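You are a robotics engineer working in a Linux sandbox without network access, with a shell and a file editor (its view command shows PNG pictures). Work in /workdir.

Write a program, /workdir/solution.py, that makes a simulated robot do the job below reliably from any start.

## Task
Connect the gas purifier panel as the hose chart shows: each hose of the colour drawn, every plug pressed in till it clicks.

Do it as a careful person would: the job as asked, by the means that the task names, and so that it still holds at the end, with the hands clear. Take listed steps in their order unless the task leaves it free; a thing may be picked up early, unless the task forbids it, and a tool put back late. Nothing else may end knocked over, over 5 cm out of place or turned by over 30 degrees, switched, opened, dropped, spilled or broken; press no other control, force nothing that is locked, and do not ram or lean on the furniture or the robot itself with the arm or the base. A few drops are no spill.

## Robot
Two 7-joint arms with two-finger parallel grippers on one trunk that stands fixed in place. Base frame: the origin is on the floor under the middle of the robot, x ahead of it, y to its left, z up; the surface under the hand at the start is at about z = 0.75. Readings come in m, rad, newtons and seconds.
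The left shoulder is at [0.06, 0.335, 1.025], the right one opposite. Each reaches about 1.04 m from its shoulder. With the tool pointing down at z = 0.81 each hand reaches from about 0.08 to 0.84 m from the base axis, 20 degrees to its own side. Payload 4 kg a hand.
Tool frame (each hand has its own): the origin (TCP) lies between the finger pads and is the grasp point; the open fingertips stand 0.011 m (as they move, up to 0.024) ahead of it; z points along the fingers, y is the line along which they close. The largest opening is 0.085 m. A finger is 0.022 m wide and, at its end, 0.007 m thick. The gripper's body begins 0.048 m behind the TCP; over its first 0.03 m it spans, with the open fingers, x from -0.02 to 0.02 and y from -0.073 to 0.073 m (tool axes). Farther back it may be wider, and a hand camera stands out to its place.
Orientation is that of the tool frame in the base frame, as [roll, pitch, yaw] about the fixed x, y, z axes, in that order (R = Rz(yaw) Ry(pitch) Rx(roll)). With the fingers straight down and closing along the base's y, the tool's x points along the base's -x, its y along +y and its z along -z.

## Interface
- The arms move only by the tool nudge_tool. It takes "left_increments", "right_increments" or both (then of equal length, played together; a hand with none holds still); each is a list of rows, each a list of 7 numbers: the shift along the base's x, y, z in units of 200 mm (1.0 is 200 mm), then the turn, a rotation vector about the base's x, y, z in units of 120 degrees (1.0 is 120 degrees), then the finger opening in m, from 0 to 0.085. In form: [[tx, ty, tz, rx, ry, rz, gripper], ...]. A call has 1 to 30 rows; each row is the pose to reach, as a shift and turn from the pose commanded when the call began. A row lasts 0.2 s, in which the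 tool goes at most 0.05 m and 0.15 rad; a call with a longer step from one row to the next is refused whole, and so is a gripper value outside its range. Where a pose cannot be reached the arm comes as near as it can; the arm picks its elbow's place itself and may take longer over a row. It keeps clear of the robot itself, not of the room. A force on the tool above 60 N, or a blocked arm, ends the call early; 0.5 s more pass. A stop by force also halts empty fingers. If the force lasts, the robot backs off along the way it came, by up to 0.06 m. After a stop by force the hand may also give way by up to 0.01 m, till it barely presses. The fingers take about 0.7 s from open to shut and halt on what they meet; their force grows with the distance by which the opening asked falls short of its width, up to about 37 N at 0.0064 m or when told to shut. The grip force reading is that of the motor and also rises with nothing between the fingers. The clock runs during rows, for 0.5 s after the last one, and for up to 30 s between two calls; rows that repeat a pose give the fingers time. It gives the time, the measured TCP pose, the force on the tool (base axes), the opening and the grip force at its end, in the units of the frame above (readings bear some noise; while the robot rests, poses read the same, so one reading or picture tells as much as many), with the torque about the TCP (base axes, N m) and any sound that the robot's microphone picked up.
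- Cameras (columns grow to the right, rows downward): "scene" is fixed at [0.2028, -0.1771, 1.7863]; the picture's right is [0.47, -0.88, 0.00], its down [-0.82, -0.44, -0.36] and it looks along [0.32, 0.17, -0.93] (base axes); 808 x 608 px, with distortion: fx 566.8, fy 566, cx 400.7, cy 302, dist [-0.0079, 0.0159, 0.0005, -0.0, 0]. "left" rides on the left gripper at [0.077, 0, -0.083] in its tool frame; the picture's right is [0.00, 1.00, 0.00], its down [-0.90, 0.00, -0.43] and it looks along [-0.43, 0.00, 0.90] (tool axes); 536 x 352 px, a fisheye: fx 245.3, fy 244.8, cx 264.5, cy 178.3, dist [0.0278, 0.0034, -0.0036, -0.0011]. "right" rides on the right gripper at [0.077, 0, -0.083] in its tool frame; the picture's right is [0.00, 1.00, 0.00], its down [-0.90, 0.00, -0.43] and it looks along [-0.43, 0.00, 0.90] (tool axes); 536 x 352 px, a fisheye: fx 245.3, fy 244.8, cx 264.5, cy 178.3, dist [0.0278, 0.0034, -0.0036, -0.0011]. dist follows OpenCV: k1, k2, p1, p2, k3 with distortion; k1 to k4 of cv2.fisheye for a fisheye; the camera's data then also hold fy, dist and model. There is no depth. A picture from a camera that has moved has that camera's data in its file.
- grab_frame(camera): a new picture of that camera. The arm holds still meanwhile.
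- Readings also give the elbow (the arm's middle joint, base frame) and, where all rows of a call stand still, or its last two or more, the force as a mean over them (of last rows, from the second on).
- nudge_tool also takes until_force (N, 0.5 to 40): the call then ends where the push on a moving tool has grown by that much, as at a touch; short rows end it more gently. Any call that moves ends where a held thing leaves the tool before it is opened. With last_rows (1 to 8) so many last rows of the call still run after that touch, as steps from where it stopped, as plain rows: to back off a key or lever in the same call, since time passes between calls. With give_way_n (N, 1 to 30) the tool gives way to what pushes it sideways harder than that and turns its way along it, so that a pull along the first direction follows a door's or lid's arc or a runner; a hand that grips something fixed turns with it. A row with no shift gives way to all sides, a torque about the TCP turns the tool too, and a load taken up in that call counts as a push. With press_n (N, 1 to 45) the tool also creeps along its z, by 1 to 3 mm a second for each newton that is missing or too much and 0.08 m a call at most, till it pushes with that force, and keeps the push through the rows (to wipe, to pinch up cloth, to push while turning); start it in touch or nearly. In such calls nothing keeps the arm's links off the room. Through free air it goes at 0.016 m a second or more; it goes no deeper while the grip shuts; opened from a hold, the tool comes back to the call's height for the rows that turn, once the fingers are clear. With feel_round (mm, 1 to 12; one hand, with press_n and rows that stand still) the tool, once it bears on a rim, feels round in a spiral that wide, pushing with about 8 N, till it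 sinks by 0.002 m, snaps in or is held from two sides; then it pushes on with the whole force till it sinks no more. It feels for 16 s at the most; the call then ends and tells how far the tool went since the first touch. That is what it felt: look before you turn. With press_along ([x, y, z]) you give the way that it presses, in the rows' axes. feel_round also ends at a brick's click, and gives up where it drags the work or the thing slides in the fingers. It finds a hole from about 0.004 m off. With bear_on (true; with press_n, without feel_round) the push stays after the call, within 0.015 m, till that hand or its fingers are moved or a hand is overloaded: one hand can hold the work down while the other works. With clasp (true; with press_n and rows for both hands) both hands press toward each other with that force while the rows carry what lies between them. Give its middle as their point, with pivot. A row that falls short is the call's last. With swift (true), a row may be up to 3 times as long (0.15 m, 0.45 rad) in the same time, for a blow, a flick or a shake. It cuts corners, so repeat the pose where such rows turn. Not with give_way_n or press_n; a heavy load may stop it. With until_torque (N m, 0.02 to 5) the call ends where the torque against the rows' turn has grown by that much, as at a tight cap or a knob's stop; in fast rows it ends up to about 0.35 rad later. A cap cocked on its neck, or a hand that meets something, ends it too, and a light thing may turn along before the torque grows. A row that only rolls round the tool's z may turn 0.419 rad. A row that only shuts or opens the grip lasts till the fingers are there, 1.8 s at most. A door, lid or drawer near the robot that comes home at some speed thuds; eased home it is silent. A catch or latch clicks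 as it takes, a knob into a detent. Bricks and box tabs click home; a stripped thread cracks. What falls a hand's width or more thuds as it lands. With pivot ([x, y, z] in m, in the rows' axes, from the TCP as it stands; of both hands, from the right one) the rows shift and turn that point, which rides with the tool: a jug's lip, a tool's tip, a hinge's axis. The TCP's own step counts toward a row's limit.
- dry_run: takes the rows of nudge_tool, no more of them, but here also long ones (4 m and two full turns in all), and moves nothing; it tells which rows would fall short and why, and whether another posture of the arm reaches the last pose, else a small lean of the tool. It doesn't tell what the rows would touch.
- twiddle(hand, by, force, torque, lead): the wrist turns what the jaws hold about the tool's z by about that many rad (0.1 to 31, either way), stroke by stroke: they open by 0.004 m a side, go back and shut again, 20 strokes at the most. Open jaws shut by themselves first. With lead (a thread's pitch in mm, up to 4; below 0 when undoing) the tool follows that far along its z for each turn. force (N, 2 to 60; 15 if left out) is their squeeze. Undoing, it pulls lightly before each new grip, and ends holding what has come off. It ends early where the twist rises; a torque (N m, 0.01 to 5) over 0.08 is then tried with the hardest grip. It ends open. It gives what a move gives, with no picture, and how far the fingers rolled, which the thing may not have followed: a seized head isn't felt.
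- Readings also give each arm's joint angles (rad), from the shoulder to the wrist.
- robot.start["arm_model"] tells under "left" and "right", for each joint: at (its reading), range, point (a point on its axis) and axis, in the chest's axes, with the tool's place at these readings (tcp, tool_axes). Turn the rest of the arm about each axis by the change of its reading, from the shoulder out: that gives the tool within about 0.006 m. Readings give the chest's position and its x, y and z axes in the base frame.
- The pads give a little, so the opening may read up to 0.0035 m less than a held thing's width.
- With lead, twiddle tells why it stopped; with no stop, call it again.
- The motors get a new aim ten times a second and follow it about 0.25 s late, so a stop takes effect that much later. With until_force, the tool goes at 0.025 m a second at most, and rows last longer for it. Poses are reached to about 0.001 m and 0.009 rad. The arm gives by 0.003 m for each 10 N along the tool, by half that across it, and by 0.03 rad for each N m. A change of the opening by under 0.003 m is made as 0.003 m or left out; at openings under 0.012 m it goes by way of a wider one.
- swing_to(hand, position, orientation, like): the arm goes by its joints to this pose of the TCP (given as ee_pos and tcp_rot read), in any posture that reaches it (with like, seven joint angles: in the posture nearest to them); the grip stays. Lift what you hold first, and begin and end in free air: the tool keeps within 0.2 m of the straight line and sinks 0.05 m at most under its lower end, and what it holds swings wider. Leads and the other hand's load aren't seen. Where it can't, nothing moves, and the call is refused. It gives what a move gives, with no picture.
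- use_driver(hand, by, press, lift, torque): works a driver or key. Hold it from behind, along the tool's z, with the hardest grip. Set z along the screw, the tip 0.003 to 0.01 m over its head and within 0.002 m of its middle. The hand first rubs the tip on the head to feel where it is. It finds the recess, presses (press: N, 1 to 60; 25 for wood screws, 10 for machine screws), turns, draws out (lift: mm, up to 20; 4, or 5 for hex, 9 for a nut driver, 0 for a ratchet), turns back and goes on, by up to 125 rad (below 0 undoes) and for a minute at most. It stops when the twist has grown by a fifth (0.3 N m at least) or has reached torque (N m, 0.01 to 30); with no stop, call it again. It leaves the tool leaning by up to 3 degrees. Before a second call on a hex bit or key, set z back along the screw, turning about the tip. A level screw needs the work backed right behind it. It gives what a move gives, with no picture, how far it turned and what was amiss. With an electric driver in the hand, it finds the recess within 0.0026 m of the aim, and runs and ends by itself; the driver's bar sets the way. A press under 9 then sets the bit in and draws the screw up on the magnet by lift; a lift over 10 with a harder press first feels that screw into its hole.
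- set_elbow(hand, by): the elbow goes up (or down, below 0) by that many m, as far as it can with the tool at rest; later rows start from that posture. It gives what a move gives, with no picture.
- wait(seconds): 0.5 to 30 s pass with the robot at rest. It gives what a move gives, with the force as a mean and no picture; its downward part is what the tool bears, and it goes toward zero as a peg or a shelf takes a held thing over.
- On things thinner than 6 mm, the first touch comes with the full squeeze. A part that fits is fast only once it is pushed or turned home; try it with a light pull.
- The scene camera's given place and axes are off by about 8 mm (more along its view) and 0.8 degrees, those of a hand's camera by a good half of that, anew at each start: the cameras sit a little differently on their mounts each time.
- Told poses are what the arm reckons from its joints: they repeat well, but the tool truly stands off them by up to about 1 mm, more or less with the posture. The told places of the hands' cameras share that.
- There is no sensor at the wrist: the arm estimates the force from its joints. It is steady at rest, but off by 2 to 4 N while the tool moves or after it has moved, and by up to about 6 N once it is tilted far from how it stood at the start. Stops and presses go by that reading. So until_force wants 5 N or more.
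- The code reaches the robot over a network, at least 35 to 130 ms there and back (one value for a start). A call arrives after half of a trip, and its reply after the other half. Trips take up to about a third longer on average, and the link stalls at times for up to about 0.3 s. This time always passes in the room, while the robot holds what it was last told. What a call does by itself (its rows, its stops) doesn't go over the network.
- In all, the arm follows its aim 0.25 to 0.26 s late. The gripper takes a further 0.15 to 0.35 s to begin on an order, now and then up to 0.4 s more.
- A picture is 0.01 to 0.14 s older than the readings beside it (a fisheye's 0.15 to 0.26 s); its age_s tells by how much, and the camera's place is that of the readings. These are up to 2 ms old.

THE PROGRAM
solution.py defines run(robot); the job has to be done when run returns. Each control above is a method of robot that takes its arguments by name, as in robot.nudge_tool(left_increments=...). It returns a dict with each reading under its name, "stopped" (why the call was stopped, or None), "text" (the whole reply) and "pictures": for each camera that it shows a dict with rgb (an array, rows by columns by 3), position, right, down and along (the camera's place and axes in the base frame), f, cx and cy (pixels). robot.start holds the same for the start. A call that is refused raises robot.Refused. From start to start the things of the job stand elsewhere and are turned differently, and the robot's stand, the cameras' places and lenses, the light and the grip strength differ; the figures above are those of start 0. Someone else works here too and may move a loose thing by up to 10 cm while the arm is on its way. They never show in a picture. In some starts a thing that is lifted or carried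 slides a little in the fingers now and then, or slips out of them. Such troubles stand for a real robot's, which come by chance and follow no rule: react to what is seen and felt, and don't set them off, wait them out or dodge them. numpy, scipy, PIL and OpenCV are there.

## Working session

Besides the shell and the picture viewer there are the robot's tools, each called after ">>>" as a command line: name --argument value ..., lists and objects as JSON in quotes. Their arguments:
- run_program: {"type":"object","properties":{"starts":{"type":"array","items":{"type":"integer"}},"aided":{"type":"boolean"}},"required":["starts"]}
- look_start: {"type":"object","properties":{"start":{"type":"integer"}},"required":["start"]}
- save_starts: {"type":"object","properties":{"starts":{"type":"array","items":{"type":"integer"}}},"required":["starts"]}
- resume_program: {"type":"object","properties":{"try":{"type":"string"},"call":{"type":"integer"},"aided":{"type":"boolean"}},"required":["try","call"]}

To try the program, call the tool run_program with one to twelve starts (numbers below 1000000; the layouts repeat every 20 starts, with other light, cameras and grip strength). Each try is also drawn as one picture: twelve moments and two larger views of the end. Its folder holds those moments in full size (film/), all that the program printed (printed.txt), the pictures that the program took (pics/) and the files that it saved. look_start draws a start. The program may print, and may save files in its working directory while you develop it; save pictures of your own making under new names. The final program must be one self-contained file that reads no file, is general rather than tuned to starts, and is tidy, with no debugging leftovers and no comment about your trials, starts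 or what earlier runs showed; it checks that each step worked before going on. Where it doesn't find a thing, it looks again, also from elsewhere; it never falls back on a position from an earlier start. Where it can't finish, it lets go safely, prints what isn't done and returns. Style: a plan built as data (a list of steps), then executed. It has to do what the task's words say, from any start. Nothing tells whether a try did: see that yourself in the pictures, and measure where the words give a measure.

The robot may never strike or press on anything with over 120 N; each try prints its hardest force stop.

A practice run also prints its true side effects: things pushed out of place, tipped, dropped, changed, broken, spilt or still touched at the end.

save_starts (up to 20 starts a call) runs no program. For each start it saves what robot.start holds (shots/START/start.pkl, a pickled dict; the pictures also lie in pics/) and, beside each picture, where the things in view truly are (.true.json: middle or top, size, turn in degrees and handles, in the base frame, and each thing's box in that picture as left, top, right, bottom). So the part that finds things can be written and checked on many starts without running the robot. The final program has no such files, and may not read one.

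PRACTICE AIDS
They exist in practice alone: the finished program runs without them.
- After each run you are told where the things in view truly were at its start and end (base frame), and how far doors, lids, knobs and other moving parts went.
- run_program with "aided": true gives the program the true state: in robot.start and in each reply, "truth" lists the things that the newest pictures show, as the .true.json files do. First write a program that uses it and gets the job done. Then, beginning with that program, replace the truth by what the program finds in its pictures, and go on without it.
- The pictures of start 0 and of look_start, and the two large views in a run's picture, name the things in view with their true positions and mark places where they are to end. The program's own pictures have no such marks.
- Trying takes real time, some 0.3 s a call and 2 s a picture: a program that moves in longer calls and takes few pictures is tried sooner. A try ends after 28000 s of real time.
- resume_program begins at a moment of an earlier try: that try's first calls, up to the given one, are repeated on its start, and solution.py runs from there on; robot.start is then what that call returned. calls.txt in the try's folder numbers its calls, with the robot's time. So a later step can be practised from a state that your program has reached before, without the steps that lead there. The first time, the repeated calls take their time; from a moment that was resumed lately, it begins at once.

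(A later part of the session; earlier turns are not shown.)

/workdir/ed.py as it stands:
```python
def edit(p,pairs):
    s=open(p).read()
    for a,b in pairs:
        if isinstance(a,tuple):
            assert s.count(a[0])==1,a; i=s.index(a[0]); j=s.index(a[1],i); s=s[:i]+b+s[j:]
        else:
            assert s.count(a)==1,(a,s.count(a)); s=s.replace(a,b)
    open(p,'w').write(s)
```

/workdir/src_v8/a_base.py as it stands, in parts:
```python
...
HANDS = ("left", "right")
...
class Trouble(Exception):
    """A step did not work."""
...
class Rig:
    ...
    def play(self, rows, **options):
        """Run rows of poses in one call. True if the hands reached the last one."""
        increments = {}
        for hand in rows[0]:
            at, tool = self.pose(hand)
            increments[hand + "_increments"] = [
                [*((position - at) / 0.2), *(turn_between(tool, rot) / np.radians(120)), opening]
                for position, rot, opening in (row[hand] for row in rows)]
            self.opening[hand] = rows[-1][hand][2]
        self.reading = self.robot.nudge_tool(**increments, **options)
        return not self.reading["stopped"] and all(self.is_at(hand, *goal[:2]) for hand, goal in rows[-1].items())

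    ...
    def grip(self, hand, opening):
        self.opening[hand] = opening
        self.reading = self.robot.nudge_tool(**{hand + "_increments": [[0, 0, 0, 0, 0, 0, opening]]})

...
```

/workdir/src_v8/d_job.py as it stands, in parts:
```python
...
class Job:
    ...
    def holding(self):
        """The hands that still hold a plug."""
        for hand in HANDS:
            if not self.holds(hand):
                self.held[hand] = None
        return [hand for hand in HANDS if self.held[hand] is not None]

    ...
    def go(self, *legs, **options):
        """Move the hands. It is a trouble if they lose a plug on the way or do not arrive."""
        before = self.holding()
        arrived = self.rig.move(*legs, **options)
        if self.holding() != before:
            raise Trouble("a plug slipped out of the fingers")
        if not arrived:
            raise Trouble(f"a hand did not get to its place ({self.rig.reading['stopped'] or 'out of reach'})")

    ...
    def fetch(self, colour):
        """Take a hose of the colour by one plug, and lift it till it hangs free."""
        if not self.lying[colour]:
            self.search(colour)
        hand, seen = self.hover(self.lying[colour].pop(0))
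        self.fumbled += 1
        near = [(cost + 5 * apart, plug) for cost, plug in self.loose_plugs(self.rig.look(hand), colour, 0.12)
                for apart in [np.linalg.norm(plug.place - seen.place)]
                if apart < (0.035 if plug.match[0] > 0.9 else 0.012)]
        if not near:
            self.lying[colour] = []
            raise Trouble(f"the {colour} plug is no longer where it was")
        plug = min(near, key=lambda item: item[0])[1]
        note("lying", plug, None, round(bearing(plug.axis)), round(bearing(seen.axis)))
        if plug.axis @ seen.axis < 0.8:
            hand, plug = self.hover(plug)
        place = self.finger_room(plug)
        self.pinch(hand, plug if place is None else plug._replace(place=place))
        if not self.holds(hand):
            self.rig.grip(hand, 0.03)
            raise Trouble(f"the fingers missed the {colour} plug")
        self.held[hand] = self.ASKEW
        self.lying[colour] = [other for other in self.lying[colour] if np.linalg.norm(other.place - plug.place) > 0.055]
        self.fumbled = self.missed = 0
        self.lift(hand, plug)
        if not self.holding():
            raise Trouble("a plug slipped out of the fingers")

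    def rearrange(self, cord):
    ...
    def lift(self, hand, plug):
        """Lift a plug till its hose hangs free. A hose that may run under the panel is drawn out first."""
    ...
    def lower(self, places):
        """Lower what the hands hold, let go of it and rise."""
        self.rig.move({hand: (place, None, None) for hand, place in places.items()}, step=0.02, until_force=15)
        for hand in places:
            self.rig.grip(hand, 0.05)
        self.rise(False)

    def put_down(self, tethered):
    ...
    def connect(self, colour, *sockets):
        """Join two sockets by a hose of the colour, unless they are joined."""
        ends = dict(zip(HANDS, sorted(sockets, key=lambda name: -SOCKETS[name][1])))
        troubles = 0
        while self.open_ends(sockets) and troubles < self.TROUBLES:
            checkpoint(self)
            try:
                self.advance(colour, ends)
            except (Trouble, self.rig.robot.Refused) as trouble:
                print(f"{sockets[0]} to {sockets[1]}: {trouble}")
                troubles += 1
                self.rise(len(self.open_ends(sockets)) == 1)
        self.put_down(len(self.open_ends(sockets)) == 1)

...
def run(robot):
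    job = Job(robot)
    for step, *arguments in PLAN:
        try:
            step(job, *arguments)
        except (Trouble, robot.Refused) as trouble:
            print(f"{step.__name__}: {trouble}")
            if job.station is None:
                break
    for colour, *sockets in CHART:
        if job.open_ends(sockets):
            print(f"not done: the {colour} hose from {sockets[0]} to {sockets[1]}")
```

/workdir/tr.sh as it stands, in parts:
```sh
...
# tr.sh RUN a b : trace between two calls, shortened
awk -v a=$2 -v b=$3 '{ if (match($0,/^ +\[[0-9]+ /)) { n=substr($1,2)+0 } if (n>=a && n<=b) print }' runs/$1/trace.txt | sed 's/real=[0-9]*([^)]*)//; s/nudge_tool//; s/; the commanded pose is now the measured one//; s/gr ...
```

```bash
cd /workdir; cat > /tmp/e.py <<'E'
from ed import edit
edit('src/d_job.py',[('''        """Move the hands. It is a trouble if they lose a plug on the way or do not arrive."""
        before = self.holding()
''','''        """Move the hands. It is a trouble if they have lost a plug or do not arrive."""
        before = [hand for hand in HANDS if self.held[hand] is not None]
'''),
('''        self.lift(hand, plug)
        if not self.holding():
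            raise Trouble("a plug slipped out of the fingers")
''','''        self.lift(hand, plug)
'''),
('''        self.rig.grip(hand, 0.05)
        self.go({hand: (low +''','''        self.rig.grip(hand, 0.05)
        self.held[hand] = None
        self.go({hand: (low +'''),
('''            except (Trouble, self.rig.robot.Refused) as trouble:''','''            except Exception as trouble:'''),
('''        except (Trouble, robot.Refused) as trouble:''','''        except Exception as trouble:'''),
])
E
PYTHONPATH=. python3 /tmp/e.py; grep -n "held\[.*\] = \|\.grip(" src/d_job.py; ./mk.sh 'MAXCALLS=1500'
```

```text
40:                self.held[hand] = None
237:        rig.grip(hand, 0)
258:            self.rig.grip(hand, 0.03)
260:        self.held[hand] = self.ASKEW
302:            rig.grip(other, 0)
306:            rig.grip(other, 0.04)
323:            self.rig.grip(hand, 0.05)
481:        rig.grip(hand, 0)
484:        self.held[hand] = held = Plug(place * [1, 0, 1], unit(rot.T @ plug.axis * [1, 0, 1]), None)
487:            self.held[hand] = None
488:            rig.grip(hand, 0.05)
512:        self.rig.grip(hand, 0.05)
513:        self.held[hand] = None
556:                self.held[hand] = self.ASKEW
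559:                self.held[hand] = held._replace(place=held.place + slide * held.axis)
567:        self.held[hand] = self.ASKEW
592:            self.rig.grip(hand, 0.022)
594:            self.rig.grip(hand, 0)
601:        self.rig.grip(hand, 0.028)
602:        self.held[hand] = None
633:        self.rig.grip(hand, 0)
635:            self.rig.grip(hand, 0.025)
637:        self.held[hand] = plug
```

>>> run_program --starts '[100,101,102,103,104,105,106,107,108,117,134,137]'

```text
start 100: the program ran to its end; ended at 1038 s after 583 calls; force stops 0; side effects: none; picture: runs/046_start100/film.png
truly, at the start (base frame, m): brown gas hose middle [0.609, 0.26, 0.753]; brown hose plug middle [0.526, 0.28, 0.757], turned -90.0 degrees; brown hose plug middle [0.526, 0.24, 0.757], turned -90.0 degrees; brown gas hose middle [0.501, -0.184, 0.753]; brown hose plug middle [0.416, -0.17, 0.757], turned -86.0 degrees; brown hose plug middle [0.419, -0.21, 0.757], turned -87.0 degrees; brown gas hose middle [0.839, -0.278, 0.753]; brown hose plug middle [0.754, -0.275, 0.757], turned -78.0 degrees; brown hose plug middle [0.762, -0.314, 0.757], turned -79.0 degrees; red gas hose middle [0.7, 0.315, 0.753]; red hose plug middle [0.623, 0.347, 0.757], turned -102.0 degrees; red hose plug middle [0.614, 0.308, 0.757], turned -103.0 degrees; red gas hose middle [0.844, -0.198, 0.753]; red hose plug middle [0.762, -0.167, 0.757], turned -89.0 degrees; red hose plug middle [0.763, -0.207, 0.757], turned -89.0 degrees; blue gas hose middle [0.818, 0.298, 0.753]
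truly, at the end (base frame, m): brown gas hose middle [0.68, 0.115, 0.842]; brown hose plug middle [0.667, 0.176, 0.801], turned 157.0 degrees; brown hose plug middle [0.623, 0.107, 0.801], turned -78.0 degrees; brown gas hose middle [0.673, 0.02, 0.834]; brown hose plug middle [0.674, 0.103, 0.801], turned -150.0 degrees; brown hose plug middle [0.613, -0.049, 0.801], turned 19.0 degrees; brown gas hose middle [0.686, -0.088, 0.822]; brown hose plug middle [0.664, -0.053, 0.801], turned 170.0 degrees; brown hose plug middle [0.648, -0.124, 0.801], turned 85.0 degrees; red gas hose middle [0.585, 0.113, 0.844]; red hose plug middle [0.602, 0.18, 0.801], turned 126.0 degrees; red hose plug middle [0.519, 0.113, 0.801], turned -77.0 degrees; red gas hose middle [0.57, -0.054, 0.843]; red hose plug middle [0.509, -0.042, 0.801], turned -126.0 degrees; red hose plug middle [0.582, -0.119, 0.801], turned 62.0 degrees; blue gas hose middle [0.545, 0.147, 0.878]
HELIUM to MOISTURE IN: the brown plug hangs aslant
AIR to DUST IN: a plug slipped out of the fingers
AIR to DUST IN: a plug slipped out of the fingers
CARBON OUT to FUEL: a plug slipped out of the fingers
open [] real 1426

start 101: the program ran to its end; ended at 1018 s after 527 calls; force stops 0; side effects: none; picture: runs/046_start101/film.png
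truly, at the start (base frame, m): brown gas hose middle [0.453, 0.1, 0.753]; brown hose plug middle [0.384, 0.151, 0.757], turned -113.0 degrees; brown hose plug middle [0.368, 0.114, 0.757], turned -113.0 degrees; brown gas hose middle [0.64, -0.283, 0.753]; brown hose plug middle [0.588, -0.277, 0.757], turned -88.0 degrees; brown hose plug middle [0.589, -0.316, 0.757], turned -88.0 degrees; brown gas hose middle [0.815, -0.264, 0.753]; brown hose plug middle [0.73, -0.274, 0.757], turned -71.0 degrees; brown hose plug middle [0.744, -0.311, 0.757], turned -70.0 degrees; red gas hose middle [0.474, 0.287, 0.753]; red hose plug middle [0.406, 0.339, 0.757], turned -114.0 degrees; red hose plug middle [0.39, 0.303, 0.757], turned -115.0 degrees; red gas hose middle [0.731, -0.237, 0.753]; red hose plug middle [0.647, -0.226, 0.757], turned -84.0 degrees; red hose plug middle [0.651, -0.265, 0.757], turned -84.0 degrees; blue gas hose middle [0.74, 0.292, 0.753]
truly, at the end (base frame, m): brown gas hose middle [0.673, 0.121, 0.837]; brown hose plug middle [0.659, 0.182, 0.801], turned 155.0 degrees; brown hose plug middle [0.617, 0.111, 0.801], turned -74.0 degrees; brown gas hose middle [0.67, 0.028, 0.837]; brown hose plug middle [0.669, 0.11, 0.801], turned 175.0 degrees; brown hose plug middle [0.613, -0.045, 0.801], turned -3.0 degrees; brown gas hose middle [0.7, -0.074, 0.838]; brown hose plug middle [0.665, -0.046, 0.801], turned -104.0 degrees; brown hose plug middle [0.651, -0.118, 0.801], turned 14.0 degrees; red gas hose middle [0.577, 0.117, 0.836]; red hose plug middle [0.593, 0.184, 0.801], turned 123.0 degrees; red hose plug middle [0.513, 0.114, 0.801], turned -77.0 degrees; red gas hose middle [0.535, -0.094, 0.874]; red hose plug middle [0.585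, -0.116, 0.801], turned 32.0 degrees; red hose plug middle [0.509, -0.042, 0.801], turned -140.0 degrees; blue gas hose middle [0.583, 0.149, 0.829]
CARBON OUT to FUEL: the red plug gave way to the hand
open [] real 1362

start 102: the program ran to its end; ended at 1056 s after 579 calls; force stops 0; side effects: none; picture: runs/046_start102/film.png
truly, at the start (base frame, m): brown gas hose middle [0.423, 0.17, 0.753]; brown hose plug middle [0.347, 0.208, 0.758], turned -102.0 degrees; brown hose plug middle [0.338, 0.169, 0.758], turned -104.0 degrees; brown gas hose middle [0.443, -0.239, 0.753]; brown hose plug middle [0.363, -0.208, 0.757], turned -98.0 degrees; brown hose plug middle [0.358, -0.248, 0.757], turned -98.0 degrees; brown gas hose middle [0.807, -0.288, 0.753]; brown hose plug middle [0.729, -0.254, 0.757], turned -100.0 degrees; brown hose plug middle [0.722, -0.293, 0.757], turned -101.0 degrees; red gas hose middle [0.471, 0.329, 0.753]; red hose plug middle [0.391, 0.3, 0.757], turned -56.0 degrees; red hose plug middle [0.413, 0.266, 0.757], turned -56.0 degrees; red gas hose middle [0.75, -0.225, 0.753]; red hose plug middle [0.67, -0.204, 0.757], turned -98.0 degrees; red hose plug middle [0.664, -0.244, 0.757], turned -99.0 degrees; blue gas hose middle [0.827, 0.273, 0.787]
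truly, at the end (base frame, m): brown gas hose middle [0.535, 0.156, 0.85]; brown hose plug middle [0.529, 0.097, 0.801], turned -18.0 degrees; brown hose plug middle [0.567, 0.17, 0.801], turned -121.0 degrees; brown gas hose middle [0.544, 0.023, 0.867]; brown hose plug middle [0.533, -0.059, 0.801], turned 0.0 degrees; brown hose plug middle [0.581, 0.098, 0.801], turned 169.0 degrees; brown gas hose middle [0.621, -0.084, 0.834]; brown hose plug middle [0.585, -0.057, 0.801], turned -107.0 degrees; brown hose plug middle [0.575, -0.13, 0.801], turned 30.0 degrees; red gas hose middle [0.451, 0.142, 0.877]; red hose plug middle [0.425, 0.094, 0.801], turned -29.0 degrees; red hose plug middle [0.501, 0.168, 0.801], turned 146.0 degrees; red gas hose middle [0.492, -0.065, 0.852]; red hose plug middle [0.429, -0.062, 0.801], turned -75.0 degrees; red hose plug middle [0.509, -0.131, 0.801], turned 35.0 degrees; blue gas hose middle [0.45, 0.133, 0.878]
OXYGEN IN to MOISTURE OUT: the brown plug gave way to the hand
HELIUM to MOISTURE IN: the brown plug gave way to the hand
HELIUM to MOISTURE IN: the brown plug gave way to the hand
HELIUM to MOISTURE IN: the brown plug gave way to the hand
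HYDROGEN to CARBON IN: the red plug gave way to the hand
open [] real 1455

start 103: the program ran to its end; ended at 965 s after 528 calls; force stops 0; side effects: none; picture: runs/046_start103/film.png
truly, at the start (base frame, m): brown gas hose middle [0.526, 0.02, 0.753]; brown hose plug middle [0.466, 0.081, 0.758], turned -122.0 degrees; brown hose plug middle [0.445, 0.047, 0.757], turned -122.0 degrees; brown gas hose middle [0.543, -0.323, 0.753]; brown hose plug middle [0.464, -0.356, 0.757], turned -54.0 degrees; brown hose plug middle [0.488, -0.389, 0.757], turned -54.0 degrees; brown gas hose middle [0.791, -0.39, 0.753]; brown hose plug middle [0.707, -0.376, 0.758], turned -86.0 degrees; brown hose plug middle [0.709, -0.416, 0.757], turned -87.0 degrees; red gas hose middle [0.627, 0.192, 0.753]; red hose plug middle [0.558, 0.244, 0.757], turned -113.0 degrees; red hose plug middle [0.543, 0.207, 0.757], turned -114.0 degrees; red gas hose middle [0.815, -0.301, 0.753]; red hose plug middle [0.73, -0.291, 0.757], turned -81.0 degrees; red hose plug middle [0.736, -0.331, 0.757], turned -82.0 degrees; blue gas hose middle [0.789, 0.175, 0.753]
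truly, at the end (base frame, m): brown gas hose middle [0.633, 0.043, 0.846]; brown hose plug middle [0.65, 0.004, 0.801], turned 26.0 degrees; brown hose plug middle [0.691, 0.075, 0.801], turned -176.0 degrees; brown gas hose middle [0.704, -0.08, 0.833]; brown hose plug middle [0.702, 0.003, 0.801], turned -151.0 degrees; brown hose plug middle [0.648, -0.152, 0.801], turned 29.0 degrees; brown gas hose middle [0.659, -0.191, 0.823]; brown hose plug middle [0.686, -0.225, 0.801], turned -5.0 degrees; brown hose plug middle [0.699, -0.153, 0.801], turned -138.0 degrees; red gas hose middle [0.572, 0.058, 0.873]; red hose plug middle [0.546, 0.006, 0.801], turned -33.0 degrees; red hose plug middle [0.625, 0.076, 0.801], turned 149.0 degrees; red gas hose middle [0.608, -0.156, 0.844]; red hose plug middle [0.543, -0.151, 0.801], turned -105.0 degrees; red hose plug middle [0.621, -0.224, 0.801], turned 46.0 degrees; blue gas hose middle [0.612, 0.039, 0.861]
OXYGEN OUT to CARRIER: the brown plug gave way to the hand
DUST OUT to FLAME: a plug slipped out of the fingers
HYDROGEN to CARBON IN: the red plug gave way to the hand
open [] real 1345

start 104: the program ran to its end; ended at 948 s after 503 calls; force stops 0; side effects: none; picture: runs/046_start104/film.png
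truly, at the start (base frame, m): brown gas hose middle [0.505, 0.245, 0.753]; brown hose plug middle [0.426, 0.278, 0.757], turned -99.0 degrees; brown hose plug middle [0.419, 0.238, 0.757], turned -100.0 degrees; brown gas hose middle [0.641, -0.284, 0.753]; brown hose plug middle [0.566, -0.265, 0.757], turned -91.0 degrees; brown hose plug middle [0.564, -0.305, 0.757], turned -92.0 degrees; brown gas hose middle [0.776, -0.3, 0.753]; brown hose plug middle [0.693, -0.28, 0.757], turned -90.0 degrees; brown hose plug middle [0.693, -0.32, 0.757], turned -90.0 degrees; red gas hose middle [0.473, 0.33, 0.753]; red hose plug middle [0.392, 0.358, 0.757], turned -96.0 degrees; red hose plug middle [0.388, 0.319, 0.757], turned -96.0 degrees; red gas hose middle [0.744, -0.203, 0.753]; red hose plug middle [0.667, -0.165, 0.757], turned -103.0 degrees; red hose plug middle [0.659, -0.204, 0.757], turned -103.0 degrees; blue gas hose middle [0.792, 0.307, 0.753]
truly, at the end (base frame, m): brown gas hose middle [0.599, 0.103, 0.838]; brown hose plug middle [0.583, 0.164, 0.801], turned 158.0 degrees; brown hose plug middle [0.542, 0.093, 0.801], turned -76.0 degrees; brown gas hose middle [0.599, 0.013, 0.83]; brown hose plug middle [0.595, 0.092, 0.801], turned -150.0 degrees; brown hose plug middle [0.541, -0.063, 0.801], turned 38.0 degrees; brown gas hose middle [0.628, -0.091, 0.836]; brown hose plug middle [0.592, -0.064, 0.801], turned -104.0 degrees; brown hose plug middle [0.58, -0.136, 0.801], turned 11.0 degrees; red gas hose middle [0.464, 0.148, 0.873]; red hose plug middle [0.438, 0.094, 0.801], turned -31.0 degrees; red hose plug middle [0.517, 0.165, 0.801], turned 147.0 degrees; red gas hose middle [0.499, -0.067, 0.836]; red hose plug middle [0.436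, -0.062, 0.801], turned -105.0 degrees; red hose plug middle [0.514, -0.135, 0.801], turned 57.0 degrees; blue gas hose middle [0.506, 0.133, 0.826]
HYDROGEN to CARBON IN: the red plug gave way to the hand
open [] real 1216

start 105: the program ran to its end; ended at 947 s after 521 calls; force stops 0; side effects: none; picture: runs/046_start105/film.png
truly, at the start (base frame, m): brown gas hose middle [0.464, 0.126, 0.753]; brown hose plug middle [0.386, 0.162, 0.757], turned -101.0 degrees; brown hose plug middle [0.378, 0.123, 0.757], turned -102.0 degrees; brown gas hose middle [0.64, -0.291, 0.753]; brown hose plug middle [0.563, -0.253, 0.757], turned -102.0 degrees; brown hose plug middle [0.554, -0.293, 0.757], turned -103.0 degrees; brown gas hose middle [0.789, -0.285, 0.753]; brown hose plug middle [0.705, -0.267, 0.757], turned -89.0 degrees; brown hose plug middle [0.706, -0.307, 0.757], turned -89.0 degrees; red gas hose middle [0.656, 0.286, 0.753]; red hose plug middle [0.598, 0.349, 0.757], turned -124.0 degrees; red hose plug middle [0.576, 0.315, 0.757], turned -124.0 degrees; red gas hose middle [0.768, -0.206, 0.753]; red hose plug middle [0.685, -0.188, 0.757], turned -88.0 degrees; red hose plug middle [0.686, -0.228, 0.757], turned -88.0 degrees; blue gas hose middle [0.771, 0.286, 0.753]
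truly, at the end (base frame, m): brown gas hose middle [0.661, 0.111, 0.85]; brown hose plug middle [0.651, 0.169, 0.801], turned 151.0 degrees; brown hose plug middle [0.604, 0.101, 0.801], turned -81.0 degrees; brown gas hose middle [0.607, 0.026, 0.864]; brown hose plug middle [0.589, -0.055, 0.801], turned -8.0 degrees; brown hose plug middle [0.656, 0.096, 0.801], turned 166.0 degrees; brown gas hose middle [0.673, -0.089, 0.837]; brown hose plug middle [0.641, -0.059, 0.801], turned -109.0 degrees; brown hose plug middle [0.622, -0.13, 0.801], turned 19.0 degrees; red gas hose middle [0.533, 0.161, 0.875]; red hose plug middle [0.5, 0.111, 0.801], turned -26.0 degrees; red hose plug middle [0.585, 0.175, 0.801], turned 125.0 degrees; red gas hose middle [0.548, -0.057, 0.851]; red hose plug middle [0.486, -0.045, 0.801], turned -110.0 degrees; red hose plug middle [0.556, -0.124, 0.801], turned 53.0 degrees; blue gas hose middle [0.57, 0.142, 0.823]
DUST OUT to FLAME: the blue plug gave way to the hand
HYDROGEN to CARBON IN: the red plug gave way to the hand
HYDROGEN to CARBON IN: the red plug gave way to the hand
open [] real 1219

start 106: the program ran to its end; ended at 1011 s after 505 calls; force stops 0; side effects: none; picture: runs/046_start106/film.png
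truly, at the start (base frame, m): brown gas hose middle [0.471, 0.266, 0.753]; brown hose plug middle [0.39, 0.238, 0.757], turned -59.0 degrees; brown hose plug middle [0.412, 0.204, 0.757], turned -58.0 degrees; brown gas hose middle [0.487, -0.267, 0.753]; brown hose plug middle [0.402, -0.263, 0.757], turned -79.0 degrees; brown hose plug middle [0.409, -0.303, 0.757], turned -79.0 degrees; brown gas hose middle [0.769, -0.331, 0.753]; brown hose plug middle [0.684, -0.322, 0.757], turned -82.0 degrees; brown hose plug middle [0.689, -0.362, 0.757], turned -83.0 degrees; red gas hose middle [0.477, 0.311, 0.755]; red hose plug middle [0.39, 0.323, 0.757], turned -85.0 degrees; red hose plug middle [0.4, 0.278, 0.758], turned -81.0 degrees; red gas hose middle [0.772, -0.254, 0.753]; red hose plug middle [0.688, -0.237, 0.757], turned -88.0 degrees; red hose plug middle [0.69, -0.277, 0.757], turned -88.0 degrees; blue gas hose middle [0.733, 0.247, 0.753]
truly, at the end (base frame, m): brown gas hose middle [0.579, -0.013, 0.857]; brown hose plug middle [0.573, -0.1, 0.801], turned 9.0 degrees; brown hose plug middle [0.633, 0.054, 0.801], turned 178.0 degrees; brown gas hose middle [0.644, 0.079, 0.841]; brown hose plug middle [0.624, 0.126, 0.801], turned -147.0 degrees; brown hose plug middle [0.581, 0.056, 0.801], turned -28.0 degrees; brown gas hose middle [0.659, -0.13, 0.838]; brown hose plug middle [0.624, -0.102, 0.801], turned -105.0 degrees; brown hose plug middle [0.609, -0.173, 0.801], turned 9.0 degrees; red gas hose middle [0.542, 0.062, 0.838]; red hose plug middle [0.558, 0.129, 0.801], turned 128.0 degrees; red hose plug middle [0.477, 0.062, 0.801], turned -79.0 degrees; red gas hose middle [0.535, -0.105, 0.848]; red hose plug middle [0.469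, -0.094, 0.801], turned -109.0 degrees; red hose plug middle [0.543, -0.17, 0.801], turned 54.0 degrees; blue gas hose middle [0.547, 0.095, 0.828]
open [] real 1352

start 107: the program ran to its end; ended at 1480 s after 821 calls; force stops 0; side effects: none; picture: runs/046_start107/film.png
truly, at the start (base frame, m): brown gas hose middle [0.656, 0.189, 0.753]; brown hose plug middle [0.58, 0.228, 0.757], turned -104.0 degrees; brown hose plug middle [0.571, 0.19, 0.757], turned -104.0 degrees; brown gas hose middle [0.636, -0.373, 0.753]; brown hose plug middle [0.573, -0.315, 0.757], turned -119.0 degrees; brown hose plug middle [0.553, -0.35, 0.757], turned -119.0 degrees; brown gas hose middle [0.807, -0.386, 0.753]; brown hose plug middle [0.75, -0.322, 0.757], turned -125.0 degrees; brown hose plug middle [0.727, -0.355, 0.757], turned -125.0 degrees; red gas hose middle [0.532, 0.287, 0.753]; red hose plug middle [0.448, 0.299, 0.757], turned -85.0 degrees; red hose plug middle [0.451, 0.259, 0.757], turned -85.0 degrees; red gas hose middle [0.729, -0.186, 0.753]; red hose plug middle [0.673, -0.127, 0.757], turned -90.0 degrees; red hose plug middle [0.673, -0.167, 0.757], turned -90.0 degrees; blue gas hose middle [0.789, 0.25, 0.753]
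truly, at the end (base frame, m): brown gas hose middle [0.596, -0.042, 0.84]; brown hose plug middle [0.59, 0.049, 0.801], turned 159.0 degrees; brown hose plug middle [0.542, -0.108, 0.801], turned -34.0 degrees; brown gas hose middle [0.6, 0.078, 0.838]; brown hose plug middle [0.576, 0.121, 0.801], turned -149.0 degrees; brown hose plug middle [0.539, 0.048, 0.801], turned -4.0 degrees; brown gas hose middle [0.603, -0.151, 0.864]; brown hose plug middle [0.584, -0.179, 0.801], turned -91.0 degrees; brown hose plug middle [0.594, -0.107, 0.801], turned -163.0 degrees; red gas hose middle [0.476, -0.186, 0.818]; red hose plug middle [0.503, -0.242, 0.766], turned -42.0 degrees; red hose plug middle [0.438, -0.11, 0.801], turned -135.0 degrees; red gas hose middle [0.488, 0.049, 0.86]; red hose plug middle [0.51, 0.119, 0.801], turned -148.0 degrees; red hose plug middle [0.434, 0.045, 0.801], turned -99.0 degrees; blue gas hose middle [0.499, 0.085, 0.829]
now lies on the row's line, as far along as the tool got)
CARBON OUT to FUEL: a hand did not get to its place (stopped in row 6 (left hand): the force on the tool changed by as much as was asked; the commanded pose now lies on the row's line, as far along as the tool got)
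CARBON OUT to FUEL: a hand did not get to its place (stopped in row 6 (left hand): the force on the tool changed by as much as was asked; the commanded pose now lies on the row's line, as far along as the tool got)
CARBON OUT to FUEL: a hand did not get to its place (stopped in row 6 (left hand): the force on the tool changed by as much as was asked; the commanded pose now lies on the row's line, as far along as the tool got)
CARBON OUT to FUEL: a hand did not get to its place (stopped in row 6 (left hand): the force on the tool changed by as much as was asked; the commanded pose now lies on the row's line, as far along as the tool got)
CARBON OUT to FUEL: a hand did not get to its place (stopped in row 6 (left hand): the force on the tool changed by as much as was asked; the commanded pose now lies on the row's line, as far along as the tool got)
CARBON OUT to FUEL: a hand did not get to its place (stopped in row 6 (left hand): the force on the tool changed by as much as was asked; the commanded pose now lies on the row's line, as far along as the tool got)
CARBON OUT to FUEL: a hand did not get to its place (stopped in row 6 (left hand): the force on the tool changed by as much as was asked; the commanded pose now lies on the row's line, as far along as the tool got)
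CARBON OUT to FUEL: a hand did not get to its place (stopped in row 6 (left hand): the force on the tool changed by as much as was asked; the commanded pose now lies on the row's line, as far along as the tool got)
CARBON OUT to FUEL: a hand did not get to its place (stopped in row 6 (left hand): the force on the tool changed by as much as was asked; the commanded pose now lies on the row's line, as far along as the tool got)
CARBON OUT to FUEL: a hand did not get to its place (stopped in row 6 (left hand): the force on the tool changed by as much as was asked; the commanded pose now lies on the row's line, as far along as the tool got)
CARBON OUT to FUEL: the plug did not click into FUEL
CARBON OUT to FUEL: a hand did not get to its place (stopped in row 6 (left hand): the force on the tool changed by as much as was asked; the commanded pose now lies on the row's line, as far along as the tool got)
open ['FUEL'] real 2127

start 108: the program ran to its end; ended at 978 s after 518 calls; force stops 0; side effects: none; picture: runs/046_start108/film.png
truly, at the start (base frame, m): brown gas hose middle [0.631, 0.252, 0.753]; brown hose plug middle [0.549, 0.274, 0.757], turned -91.0 degrees; brown hose plug middle [0.548, 0.234, 0.757], turned -92.0 degrees; brown gas hose middle [0.486, -0.142, 0.753]; brown hose plug middle [0.402, -0.157, 0.757], turned -67.0 degrees; brown hose plug middle [0.418, -0.194, 0.757], turned -67.0 degrees; brown gas hose middle [0.829, -0.291, 0.753]; brown hose plug middle [0.744, -0.282, 0.757], turned -82.0 degrees; brown hose plug middle [0.75, -0.322, 0.757], turned -83.0 degrees; red gas hose middle [0.535, 0.305, 0.753]; red hose plug middle [0.453, 0.326, 0.757], turned -94.0 degrees; red hose plug middle [0.451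, 0.286, 0.757], turned -94.0 degrees; red gas hose middle [0.848, -0.217, 0.753]; red hose plug middle [0.764, -0.2, 0.757], turned -87.0 degrees; red hose plug middle [0.766, -0.24, 0.757], turned -88.0 degrees; blue gas hose middle [0.787, 0.297, 0.753]
truly, at the end (base frame, m): brown gas hose middle [0.68, 0.013, 0.841]; brown hose plug middle [0.676, 0.104, 0.801], turned 160.0 degrees; brown hose plug middle [0.625, -0.052, 0.801], turned -36.0 degrees; brown gas hose middle [0.686, 0.137, 0.839]; brown hose plug middle [0.664, 0.176, 0.801], turned -149.0 degrees; brown hose plug middle [0.624, 0.104, 0.801], turned -5.0 degrees; brown gas hose middle [0.712, -0.079, 0.836]; brown hose plug middle [0.677, -0.052, 0.801], turned -103.0 degrees; brown hose plug middle [0.666, -0.124, 0.801], turned 23.0 degrees; red gas hose middle [0.586, 0.108, 0.842]; red hose plug middle [0.598, 0.175, 0.801], turned 133.0 degrees; red hose plug middle [0.52, 0.103, 0.801], turned -74.0 degrees; red gas hose middle [0.585, -0.056, 0.839]; red hose plug middle [0.521, -0.053, 0.801], turned -103.0 degrees; red hose plug middle [0.6, -0.125, 0.801], turned 60.0 degrees; blue gas hose middle [0.588, 0.139, 0.829]
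open [] real 1272

start 117: the program ran to its end; ended at 1029 s after 545 calls; force stops 0; side effects: none; picture: runs/046_start117/film.png
truly, at the start (base frame, m): brown gas hose middle [0.571, 0.31, 0.753]; brown hose plug middle [0.488, 0.331, 0.757], turned -91.0 degrees; brown hose plug middle [0.488, 0.292, 0.757], turned -91.0 degrees; brown gas hose middle [0.648, -0.266, 0.753]; brown hose plug middle [0.579, -0.215, 0.758], turned -113.0 degrees; brown hose plug middle [0.564, -0.253, 0.757], turned -113.0 degrees; brown gas hose middle [0.739, -0.254, 0.754]; brown hose plug middle [0.659, -0.223, 0.757], turned -98.0 degrees; brown hose plug middle [0.654, -0.263, 0.758], turned -98.0 degrees; red gas hose middle [0.508, 0.362, 0.753]; red hose plug middle [0.434, 0.399, 0.757], turned -108.0 degrees; red hose plug middle [0.421, 0.361, 0.757], turned -108.0 degrees; red gas hose middle [0.756, -0.173, 0.753]; red hose plug middle [0.677, -0.141, 0.757], turned -99.0 degrees; red hose plug middle [0.67, -0.18, 0.757], turned -99.0 degrees; blue gas hose middle [0.754, 0.369, 0.753]
truly, at the end (base frame, m): brown gas hose middle [0.648, -0.06, 0.847]; brown hose plug middle [0.616, -0.009, 0.801], turned -167.0 degrees; brown hose plug middle [0.597, -0.08, 0.801], turned -42.0 degrees; brown gas hose middle [0.627, 0.063, 0.836]; brown hose plug middle [0.63, 0.146, 0.801], turned -149.0 degrees; brown hose plug middle [0.564, -0.004, 0.801], turned 14.0 degrees; brown gas hose middle [0.599, 0.182, 0.881]; brown hose plug middle [0.579, 0.151, 0.801], turned -48.0 degrees; brown hose plug middle [0.625, 0.219, 0.801], turned 169.0 degrees; red gas hose middle [0.541, 0.159, 0.845]; red hose plug middle [0.559, 0.225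, 0.801], turned 140.0 degrees; red hose plug middle [0.475, 0.161, 0.801], turned -82.0 degrees; red gas hose middle [0.524, -0.005, 0.844]; red hose plug middle [0.461, 0.005, 0.801], turned -110.0 degrees; red hose plug middle [0.532, -0.074, 0.801], turned 55.0 degrees; blue gas hose middle [0.545, 0.19, 0.827]
OXYGEN OUT to CARRIER: a hand did not get to its place (out of reach)
HELIUM to MOISTURE IN: the brown plug gave way to the hand
DUST OUT to FLAME: the blue plug gave way to the hand
open [] real 1324

start 134: the program ran to its end; ended at 1144 s after 623 calls; force stops 0; side effects: none; picture: runs/046_start134/film.png
truly, at the start (base frame, m): brown gas hose middle [0.608, 0.283, 0.753]; brown hose plug middle [0.523, 0.27, 0.757], turned -68.0 degrees; brown hose plug middle [0.538, 0.233, 0.757], turned -68.0 degrees; brown gas hose middle [0.59, -0.312, 0.753]; brown hose plug middle [0.509, -0.283, 0.757], turned -96.0 degrees; brown hose plug middle [0.505, -0.323, 0.757], turned -96.0 degrees; brown gas hose middle [0.82, -0.313, 0.753]; brown hose plug middle [0.742, -0.278, 0.757], turned -101.0 degrees; brown hose plug middle [0.735, -0.317, 0.757], turned -101.0 degrees; red gas hose middle [0.447, 0.355, 0.753]; red hose plug middle [0.362, 0.335, 0.757], turned -58.0 degrees; red hose plug middle [0.383, 0.301, 0.757], turned -58.0 degrees; red gas hose middle [0.776, -0.188, 0.753]; red hose plug middle [0.708, -0.132, 0.757], turned -96.0 degrees; red hose plug middle [0.703, -0.172, 0.757], turned -97.0 degrees; blue gas hose middle [0.786, 0.293, 0.753]
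truly, at the end (base frame, m): brown gas hose middle [0.56, 0.148, 0.829]; brown hose plug middle [0.571, 0.093, 0.801], turned -31.0 degrees; brown hose plug middle [0.612, 0.165, 0.801], turned -178.0 degrees; brown gas hose middle [0.582, 0.019, 0.867]; brown hose plug middle [0.57, -0.063, 0.801], turned -2.0 degrees; brown hose plug middle [0.623, 0.093, 0.801], turned 171.0 degrees; brown gas hose middle [0.589, -0.096, 0.832]; brown hose plug middle [0.61, -0.135, 0.801], turned -4.0 degrees; brown hose plug middle [0.622, -0.063, 0.801], turned -139.0 degrees; red gas hose middle [0.497, 0.145, 0.875]; red hose plug middle [0.467, 0.094, 0.801], turned -44.0 degrees; red hose plug middle [0.546, 0.165, 0.801], turned 135.0 degrees; red gas hose middle [0.529, -0.077, 0.848]; red hose plug middle [0.466, -0.062, 0.801], turned -134.0 degrees; red hose plug middle [0.544, -0.135, 0.801], turned 34.0 degrees; blue gas hose middle [0.536, 0.132, 0.837]
OXYGEN IN to MOISTURE OUT: the brown plug gave way to the hand
OXYGEN IN to MOISTURE OUT: the brown plug gave way to the hand
HELIUM to MOISTURE IN: the brown plug gave way to the hand
DUST OUT to FLAME: the blue plug gave way to the hand
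open [] real 1497

start 137: the program ran to its end; ended at 1080 s after 566 calls; force stops 0; side effects: none; picture: runs/046_start137/film.png
truly, at the start (base frame, m): brown gas hose middle [0.571, 0.31, 0.753]; brown hose plug middle [0.488, 0.331, 0.757], turned -91.0 degrees; brown hose plug middle [0.488, 0.291, 0.757], turned -91.0 degrees; brown gas hose middle [0.648, -0.266, 0.753]; brown hose plug middle [0.579, -0.216, 0.758], turned -113.0 degrees; brown hose plug middle [0.564, -0.253, 0.757], turned -113.0 degrees; brown gas hose middle [0.739, -0.254, 0.754]; brown hose plug middle [0.659, -0.223, 0.757], turned -98.0 degrees; brown hose plug middle [0.654, -0.263, 0.758], turned -98.0 degrees; red gas hose middle [0.508, 0.362, 0.753]; red hose plug middle [0.434, 0.399, 0.757], turned -108.0 degrees; red hose plug middle [0.421, 0.361, 0.757], turned -109.0 degrees; red gas hose middle [0.756, -0.174, 0.753]; red hose plug middle [0.676, -0.141, 0.757], turned -99.0 degrees; red hose plug middle [0.67, -0.181, 0.757], turned -99.0 degrees; blue gas hose middle [0.754, 0.368, 0.753]
truly, at the end (base frame, m): brown gas hose middle [0.625, 0.055, 0.839]; brown hose plug middle [0.63, 0.145, 0.801], turned 151.0 degrees; brown hose plug middle [0.564, -0.005, 0.801], turned -41.0 degrees; brown gas hose middle [0.649, -0.039, 0.834]; brown hose plug middle [0.616, -0.01, 0.801], turned -109.0 degrees; brown hose plug middle [0.598, -0.08, 0.801], turned 15.0 degrees; brown gas hose middle [0.639, 0.165, 0.855]; brown hose plug middle [0.625, 0.219, 0.801], turned -97.0 degrees; brown hose plug middle [0.579, 0.15, 0.801], turned -140.0 degrees; red gas hose middle [0.542, 0.159, 0.845]; red hose plug middle [0.559, 0.225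, 0.801], turned 132.0 degrees; red hose plug middle [0.475, 0.16, 0.801], turned -78.0 degrees; red gas hose middle [0.525, -0.006, 0.843]; red hose plug middle [0.461, 0.005, 0.801], turned -114.0 degrees; red hose plug middle [0.532, -0.074, 0.801], turned 54.0 degrees; blue gas hose middle [0.547, 0.191, 0.829]
HELIUM to MOISTURE IN: something is in the way of the fingers
HELIUM to MOISTURE IN: the brown plug is no longer where it was
HELIUM to MOISTURE IN: something is in the way of the fingers
HELIUM to MOISTURE IN: something is in the way of the fingers
HELIUM to MOISTURE IN: no brown plug lies free
DUST OUT to FLAME: the blue plug gave way to the hand
open [] real 1384
```

```bash
cd /workdir; grep -n "!!\|====" runs/046_start107/trace.txt | cut -c1-110 | awk '{k=$0; sub(/^[0-9]+:/,"",k); if(k==p){c++} else {if(c>0)print "   x"c+1; print; c=0}; p=k}' | head -60
```

```text
1:==== step 0 take_posture []
4:==== step 1 survey []
24:==== step 2 connect ['brown', 'OXYGEN OUT', 'CARRIER']
82:  !! OXYGEN OUT to CARRIER: the brown plug gave way to the hand
   x2
167:==== step 3 connect ['brown', 'OXYGEN OUT', 'CARRIER']
168:==== step 4 connect ['brown', 'OXYGEN IN', 'MOISTURE OUT']
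229:  !! OXYGEN IN to MOISTURE OUT: a hand did not get to its place (out of reach)
285:==== step 5 connect ['brown', 'OXYGEN IN', 'MOISTURE OUT']
286:==== step 6 connect ['brown', 'HELIUM', 'MOISTURE IN']
380:==== step 7 connect ['brown', 'HELIUM', 'MOISTURE IN']
381:==== step 8 connect ['blue', 'AIR', 'DUST IN']
475:==== step 9 connect ['blue', 'AIR', 'DUST IN']
476:==== step 10 connect ['blue', 'DUST OUT', 'FLAME']
540:  !! DUST OUT to FLAME: the blue plug gave way to the hand
   x2
583:  !! DUST OUT to FLAME: the blue plug hangs aslant
648:==== step 11 connect ['blue', 'DUST OUT', 'FLAME']
649:==== step 12 connect ['red', 'CARBON OUT', 'FUEL']
678:  !! CARBON OUT to FUEL: the red plug gave way to the hand
   x2
797:  !! CARBON OUT to FUEL: the plug did not click into FUEL
803:  !! CARBON OUT to FUEL: a hand did not get to its place (stopped in row 6 (left hand): the force on the t
   x7
844:==== step 13 connect ['red', 'CARBON OUT', 'FUEL']
849:  !! CARBON OUT to FUEL: a hand did not get to its place (stopped in row 6 (left hand): the force on the t
   x10
905:==== step 14 connect ['red', 'HYDROGEN', 'CARBON IN']
1007:==== step 15 connect ['red', 'HYDROGEN', 'CARBON IN']
1008:==== step 16 inspect []
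1012:==== step 17 connect ['brown', 'OXYGEN OUT', 'CARRIER']
1013:==== step 18 connect ['brown', 'OXYGEN IN', 'MOISTURE OUT']
1014:==== step 19 connect ['brown', 'HELIUM', 'MOISTURE IN']
1015:==== step 20 connect ['blue', 'AIR', 'DUST IN']
1016:==== step 21 connect ['blue', 'DUST OUT', 'FLAME']
1017:==== step 22 connect ['red', 'CARBON OUT', 'FUEL']
1022:  !! CARBON OUT to FUEL: a hand did not get to its place (stopped in row 6 (left hand): the force on the 
   x8
1158:  !! CARBON OUT to FUEL: the plug did not click into FUEL
1164:  !! CARBON OUT to FUEL: a hand did not get to its place (stopped in row 6 (left hand): the force on the 
1169:==== step 23 connect ['red', 'HYDROGEN', 'CARBON IN']
1170:==== step 24 inspect []
1174:==== step 25 park []
```

View /workdir/runs/046_start107/film.png

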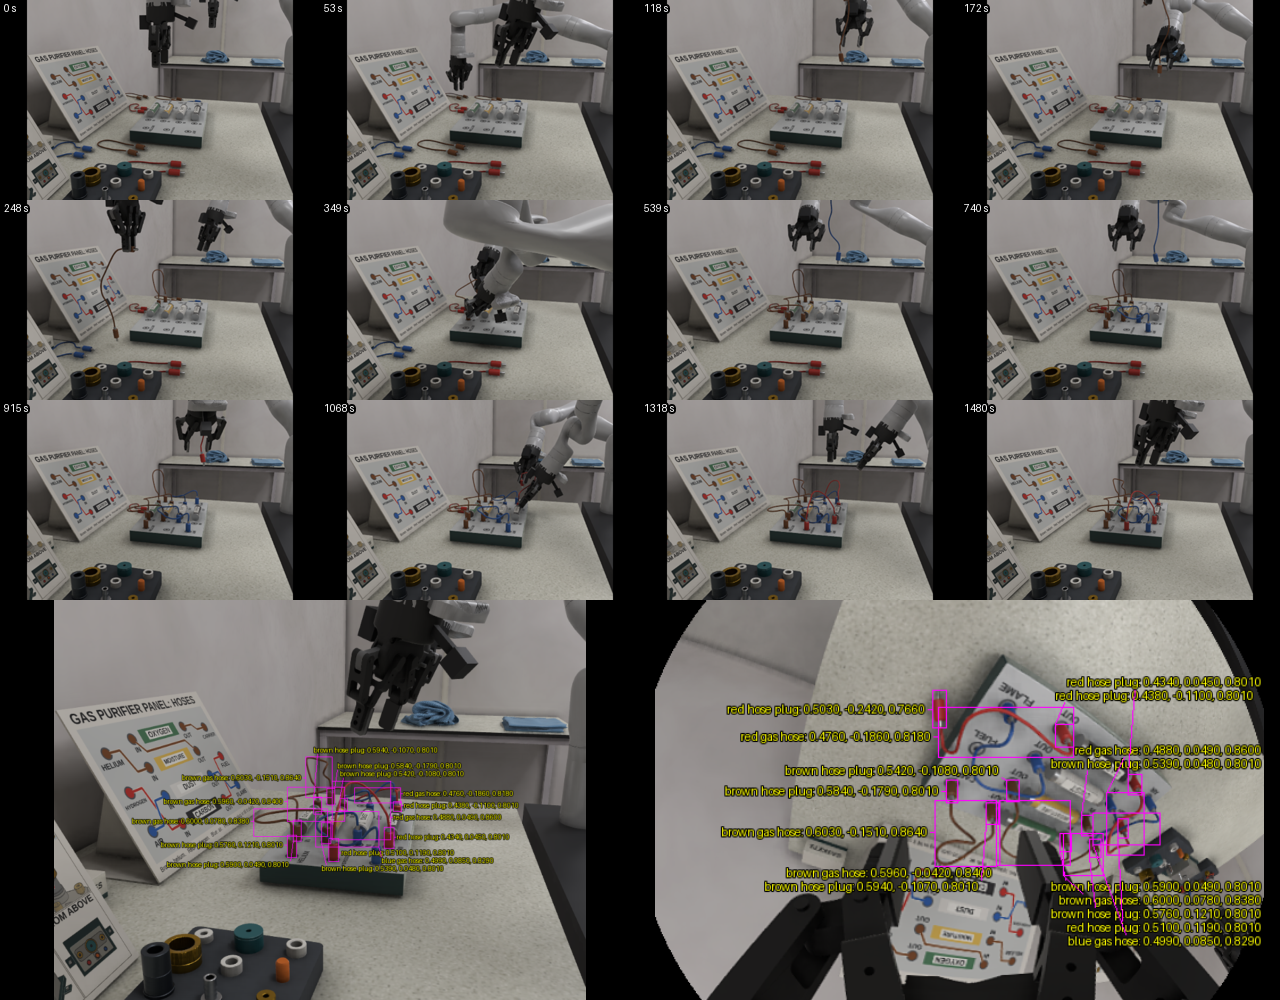

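```bash
cd /workdir; sed -n '755,812p' runs/046_start107/trace.txt | sed 's/ nudge_tool//; s/real=[0-9]*(+[0-9.]*)//; s/ grab_frame t=//' | cut -c1-250
```

```text
      [532 t=963.3  l:[0.424, -0.111, 0.818] w=0.0149 F=[-4.7, 6.8, 27.3]  ]
      [533 t=964.9  l:[0.425, -0.111, 0.818] w=0.0149 F=[2.5, -0.3, -0.5]  ]
  ## pressed-after 0.7 12.8
      [534 t=966.1  l:[0.425, -0.113, 0.82] w=0.0281 F=[2.3, -1.7, -0.9]  ]
      [535 t=967.0  l:[0.4, -0.108, 0.831] w=0.0283 F=[1.4, -0.7, 0.1]  ]
      [536 t=970.4  l:[0.364, -0.111, 0.89] w=0.0283 F=[1.7, -0.3, 0.6]  ]
      [537 t=976.4  l:[0.345, -0.009, 0.98] w=0.0283 F=[2.3, 0.1, 0.2]  ]
== checkpoint 537 step 12 {'left': None, 'right': 'along'} 11 [[1.3, 0.3, -0.1, 2.0, -2.1, -0.9, -2.1], [-1.2, 1.3, -1.7, 2.2, -2.0, -1.0, 0.2]]
      [538 t=978.0  r:[0.514, -0.191, 0.901] w=0.0149 F=[0.9, 0.3, -0.3]  ]
      [539  right ]
      [540 t=979.5  r:[0.513, -0.192, 0.846] w=0.0149 F=[1.0, 0.5, -0.3]  ]
      [541  right ]
  ## slide [0.516, -0.18, 0.829] tilt 1.4 None inhand [1.2, -0.0, 20.5] 41.9  slide 1.0 far 4.2 match 0.95
      [542 t=980.4  r:[0.514, -0.191, 0.832] w=0.0149 F=[1.7, 0.8, -1.0]  ]
      [543 t=985.6  r:[0.513, -0.191, 0.823] w=0.0149 F=[1.5, 1.2, 2.2] ['the right tool went since the first touch: [-0.0012, -0.0007, -0.0061]', 'stopped in row 5 (right hand): it sank and bears again, or is held from two sides; the commanded pose 
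  ## pressed 7.6 None
      [544 t=987.2  r:[0.514, -0.188, 0.823] w=0.0149 F=[-4.7, -5.1, 25.5]  ]
  ## pressed 8.1 None
      [545 t=988.8  r:[0.514, -0.187, 0.823] w=0.0149 F=[-5.9, -5.4, 25.4]  ]
  ## pressed 8.1 None
      [546 t=990.4  r:[0.513, -0.192, 0.82] w=0.0149 F=[-2.6, 1.8, 23.3]  ]
  ## pressed 11.1 None
      [547 t=992.0  r:[0.513, -0.194, 0.819] w=0.0149 F=[-1.1, 1.5, 24.7]  ]
      [548 t=993.5  r:[0.513, -0.194, 0.82] w=0.0149 F=[4.0, 2.7, 1.5]  ]
      [549 t=994.9  r:[0.513, -0.193, 0.865] w=0.0149 F=[1.5, -0.5, -1.0]  ]
      [550 t=996.1  r:[0.514, -0.191, 0.901] w=0.0149 F=[1.7, -0.1, -1.5]  ]
      [551  right ]
      [552 t=997.6  r:[0.514, -0.192, 0.845] w=0.0149 F=[0.6, -0.6, -1.1]  ]
      [553  right ]
  ## slide [0.516, -0.18, 0.829] tilt 1.5 None inhand [1.2, -0.0, 20.5] 41.9  slide -0.4 far 5.6 match 0.88
      [554 t=998.4  r:[0.514, -0.191, 0.833] w=0.0149 F=[1.1, -0.4, 1.2]  ]
      [555 t=1004.7  r:[0.515, -0.187, 0.826] w=0.0149 F=[2.3, 1.3, 0.1] ['the right tool went since the first touch: [0.0009, 0.004, -0.0056]', 'stopped in row 5 (right hand): it sank and bears again, or is held from two sides; the commanded pose is
  ## pressed 5.4 None
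      [556 t=1006.3  r:[0.515, -0.185, 0.826] w=0.0149 F=[-7.2, -5.7, 27.1]  ]
  ## pressed 5.3 None
      [557 t=1007.9  r:[0.515, -0.183, 0.826] w=0.0149 F=[-7.5, -6.1, 27.0]  ]
  ## pressed 4.8 None
      [558 t=1009.5  r:[0.514, -0.191, 0.822] w=0.0149 F=[-5.3, -4.1, 22.0]  ]
  ## pressed 9.2 None
      [559 t=1011.0  r:[0.513, -0.194, 0.819] w=0.0149 F=[-5.6, -4.6, 26.0]  ]
      [560 t=1012.7  r:[0.514, -0.193, 0.819] w=0.0149 F=[1.1, -0.5, 1.7]  ]
      [561 t=1014.1  r:[0.513, -0.191, 0.866] w=0.0149 F=[0.4, 1.2, -1.3]  ]
  !! CARBON OUT to FUEL: the plug did not click into FUEL
      [562 t=1015.2  r:[0.51, -0.206, 0.89] w=0.0149 F=[1.7, 0.2, -1.8]  ]
== checkpoint 562 step 12 {'left': None, 'right': 'askew'} 11 [[1.3, 0.3, -0.1, 2.0, -2.1, -1.0, -2.1], [-0.9, 1.3, -1.6, 1.9, -2.1, -0.9, 0.4]]
      [563 t=1017.2  l:[0.358, -0.11, 0.97] w=0.0252 F=[1.8, -0.1, 0.6] r:[0.437, -0.27, 0.879] w=0.0149 F=[2.1, 0.7, -1.6]  ]
      [564 t=1020.3  l:[0.403, -0.112, 0.833] w=0.0252 F=[0.7, 1.5, 1.1]  ]
      [565 t=1022.3  l:[0.418, -0.11, 0.826] w=0.0257 F=[0.4, 1.3, 2.6] ["stopped in row 6 (left hand): the force on the tool changed by as much as was asked; the commanded pose now lies on the row's line, as far along as the tool got"] ]
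  !! CARBON OUT to FUEL: a hand did not get to its place (stopped in row 6 (left hand): the force on the tool changed by as much as was asked; the commanded pose now lies on the row's line, as far along as the tool got)
      [566 t=1024.2  l:[0.401, -0.11, 0.98] w=0.0252 F=[1.3, 0.6, -0.5] r:[0.431, -0.285, 0.89] w=0.0149 F=[1.3, -0.1, 1.0]  ]
== checkpoint 566 step 12 {'left': None, 'right': 'askew'} 11 [[1.1, 0.5, -0.2, 1.6, -2.3, -1.0, -1.7], [-1.2, 1.3, -1.7, 2.1, -2.1, -0.9, 0.4]]
      [567 t=1025.2  l:[0.358, -0.111, 0.971] w=0.0252 F=[1.5, 0.5, 0.6] r:[0.437, -0.269, 0.879] w=0.0149 F=[0.7, -0.3, -1.6]  ]
      [568 t=1027.6  l:[0.404, -0.11, 0.831] w=0.0252 F=[0.9, 0.9, 0.5]  ]
      [569 t=1029.5  l:[0.417, -0.11, 0.825] w=0.0257 F=[0.6, 0.4, 1.9] ["stopped in row 6 (left hand): the force on the tool changed by as much as was asked; the commanded pose now lies on the row's line, as far along as the tool got"] ]
  !! CARBON OUT to FUEL: a hand did not get to its place (stopped in row 6 (left hand): the force on the tool changed by as much as was asked; the commanded pose now lies on the row's line, as far along as the tool got)
      [570 t=1032.3  l:[0.401, -0.11, 0.979] w=0.0252 F=[1.5, 0.6, 0.6] r:[0.431, -0.285, 0.89] w=0.0149 F=[0.6, 0.0, -0.8]  ]
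== checkpoint 570 step 12 {'left': None, 'right': 'askew'} 11 [[1.0, 0.5, -0.2, 1.6, -2.3, -1.0, -1.7], [-1.2, 1.2, -1.7, 2.1, -2.1, -0.9, 0.4]]
      [571 t=1033.2  l:[0.358, -0.11, 0.971] w=0.0252 F=[0.8, -0.3, 0.5] r:[0.437, -0.269, 0.879] w=0.0149 F=[2.4, -1.2, 0.2]  ]
```

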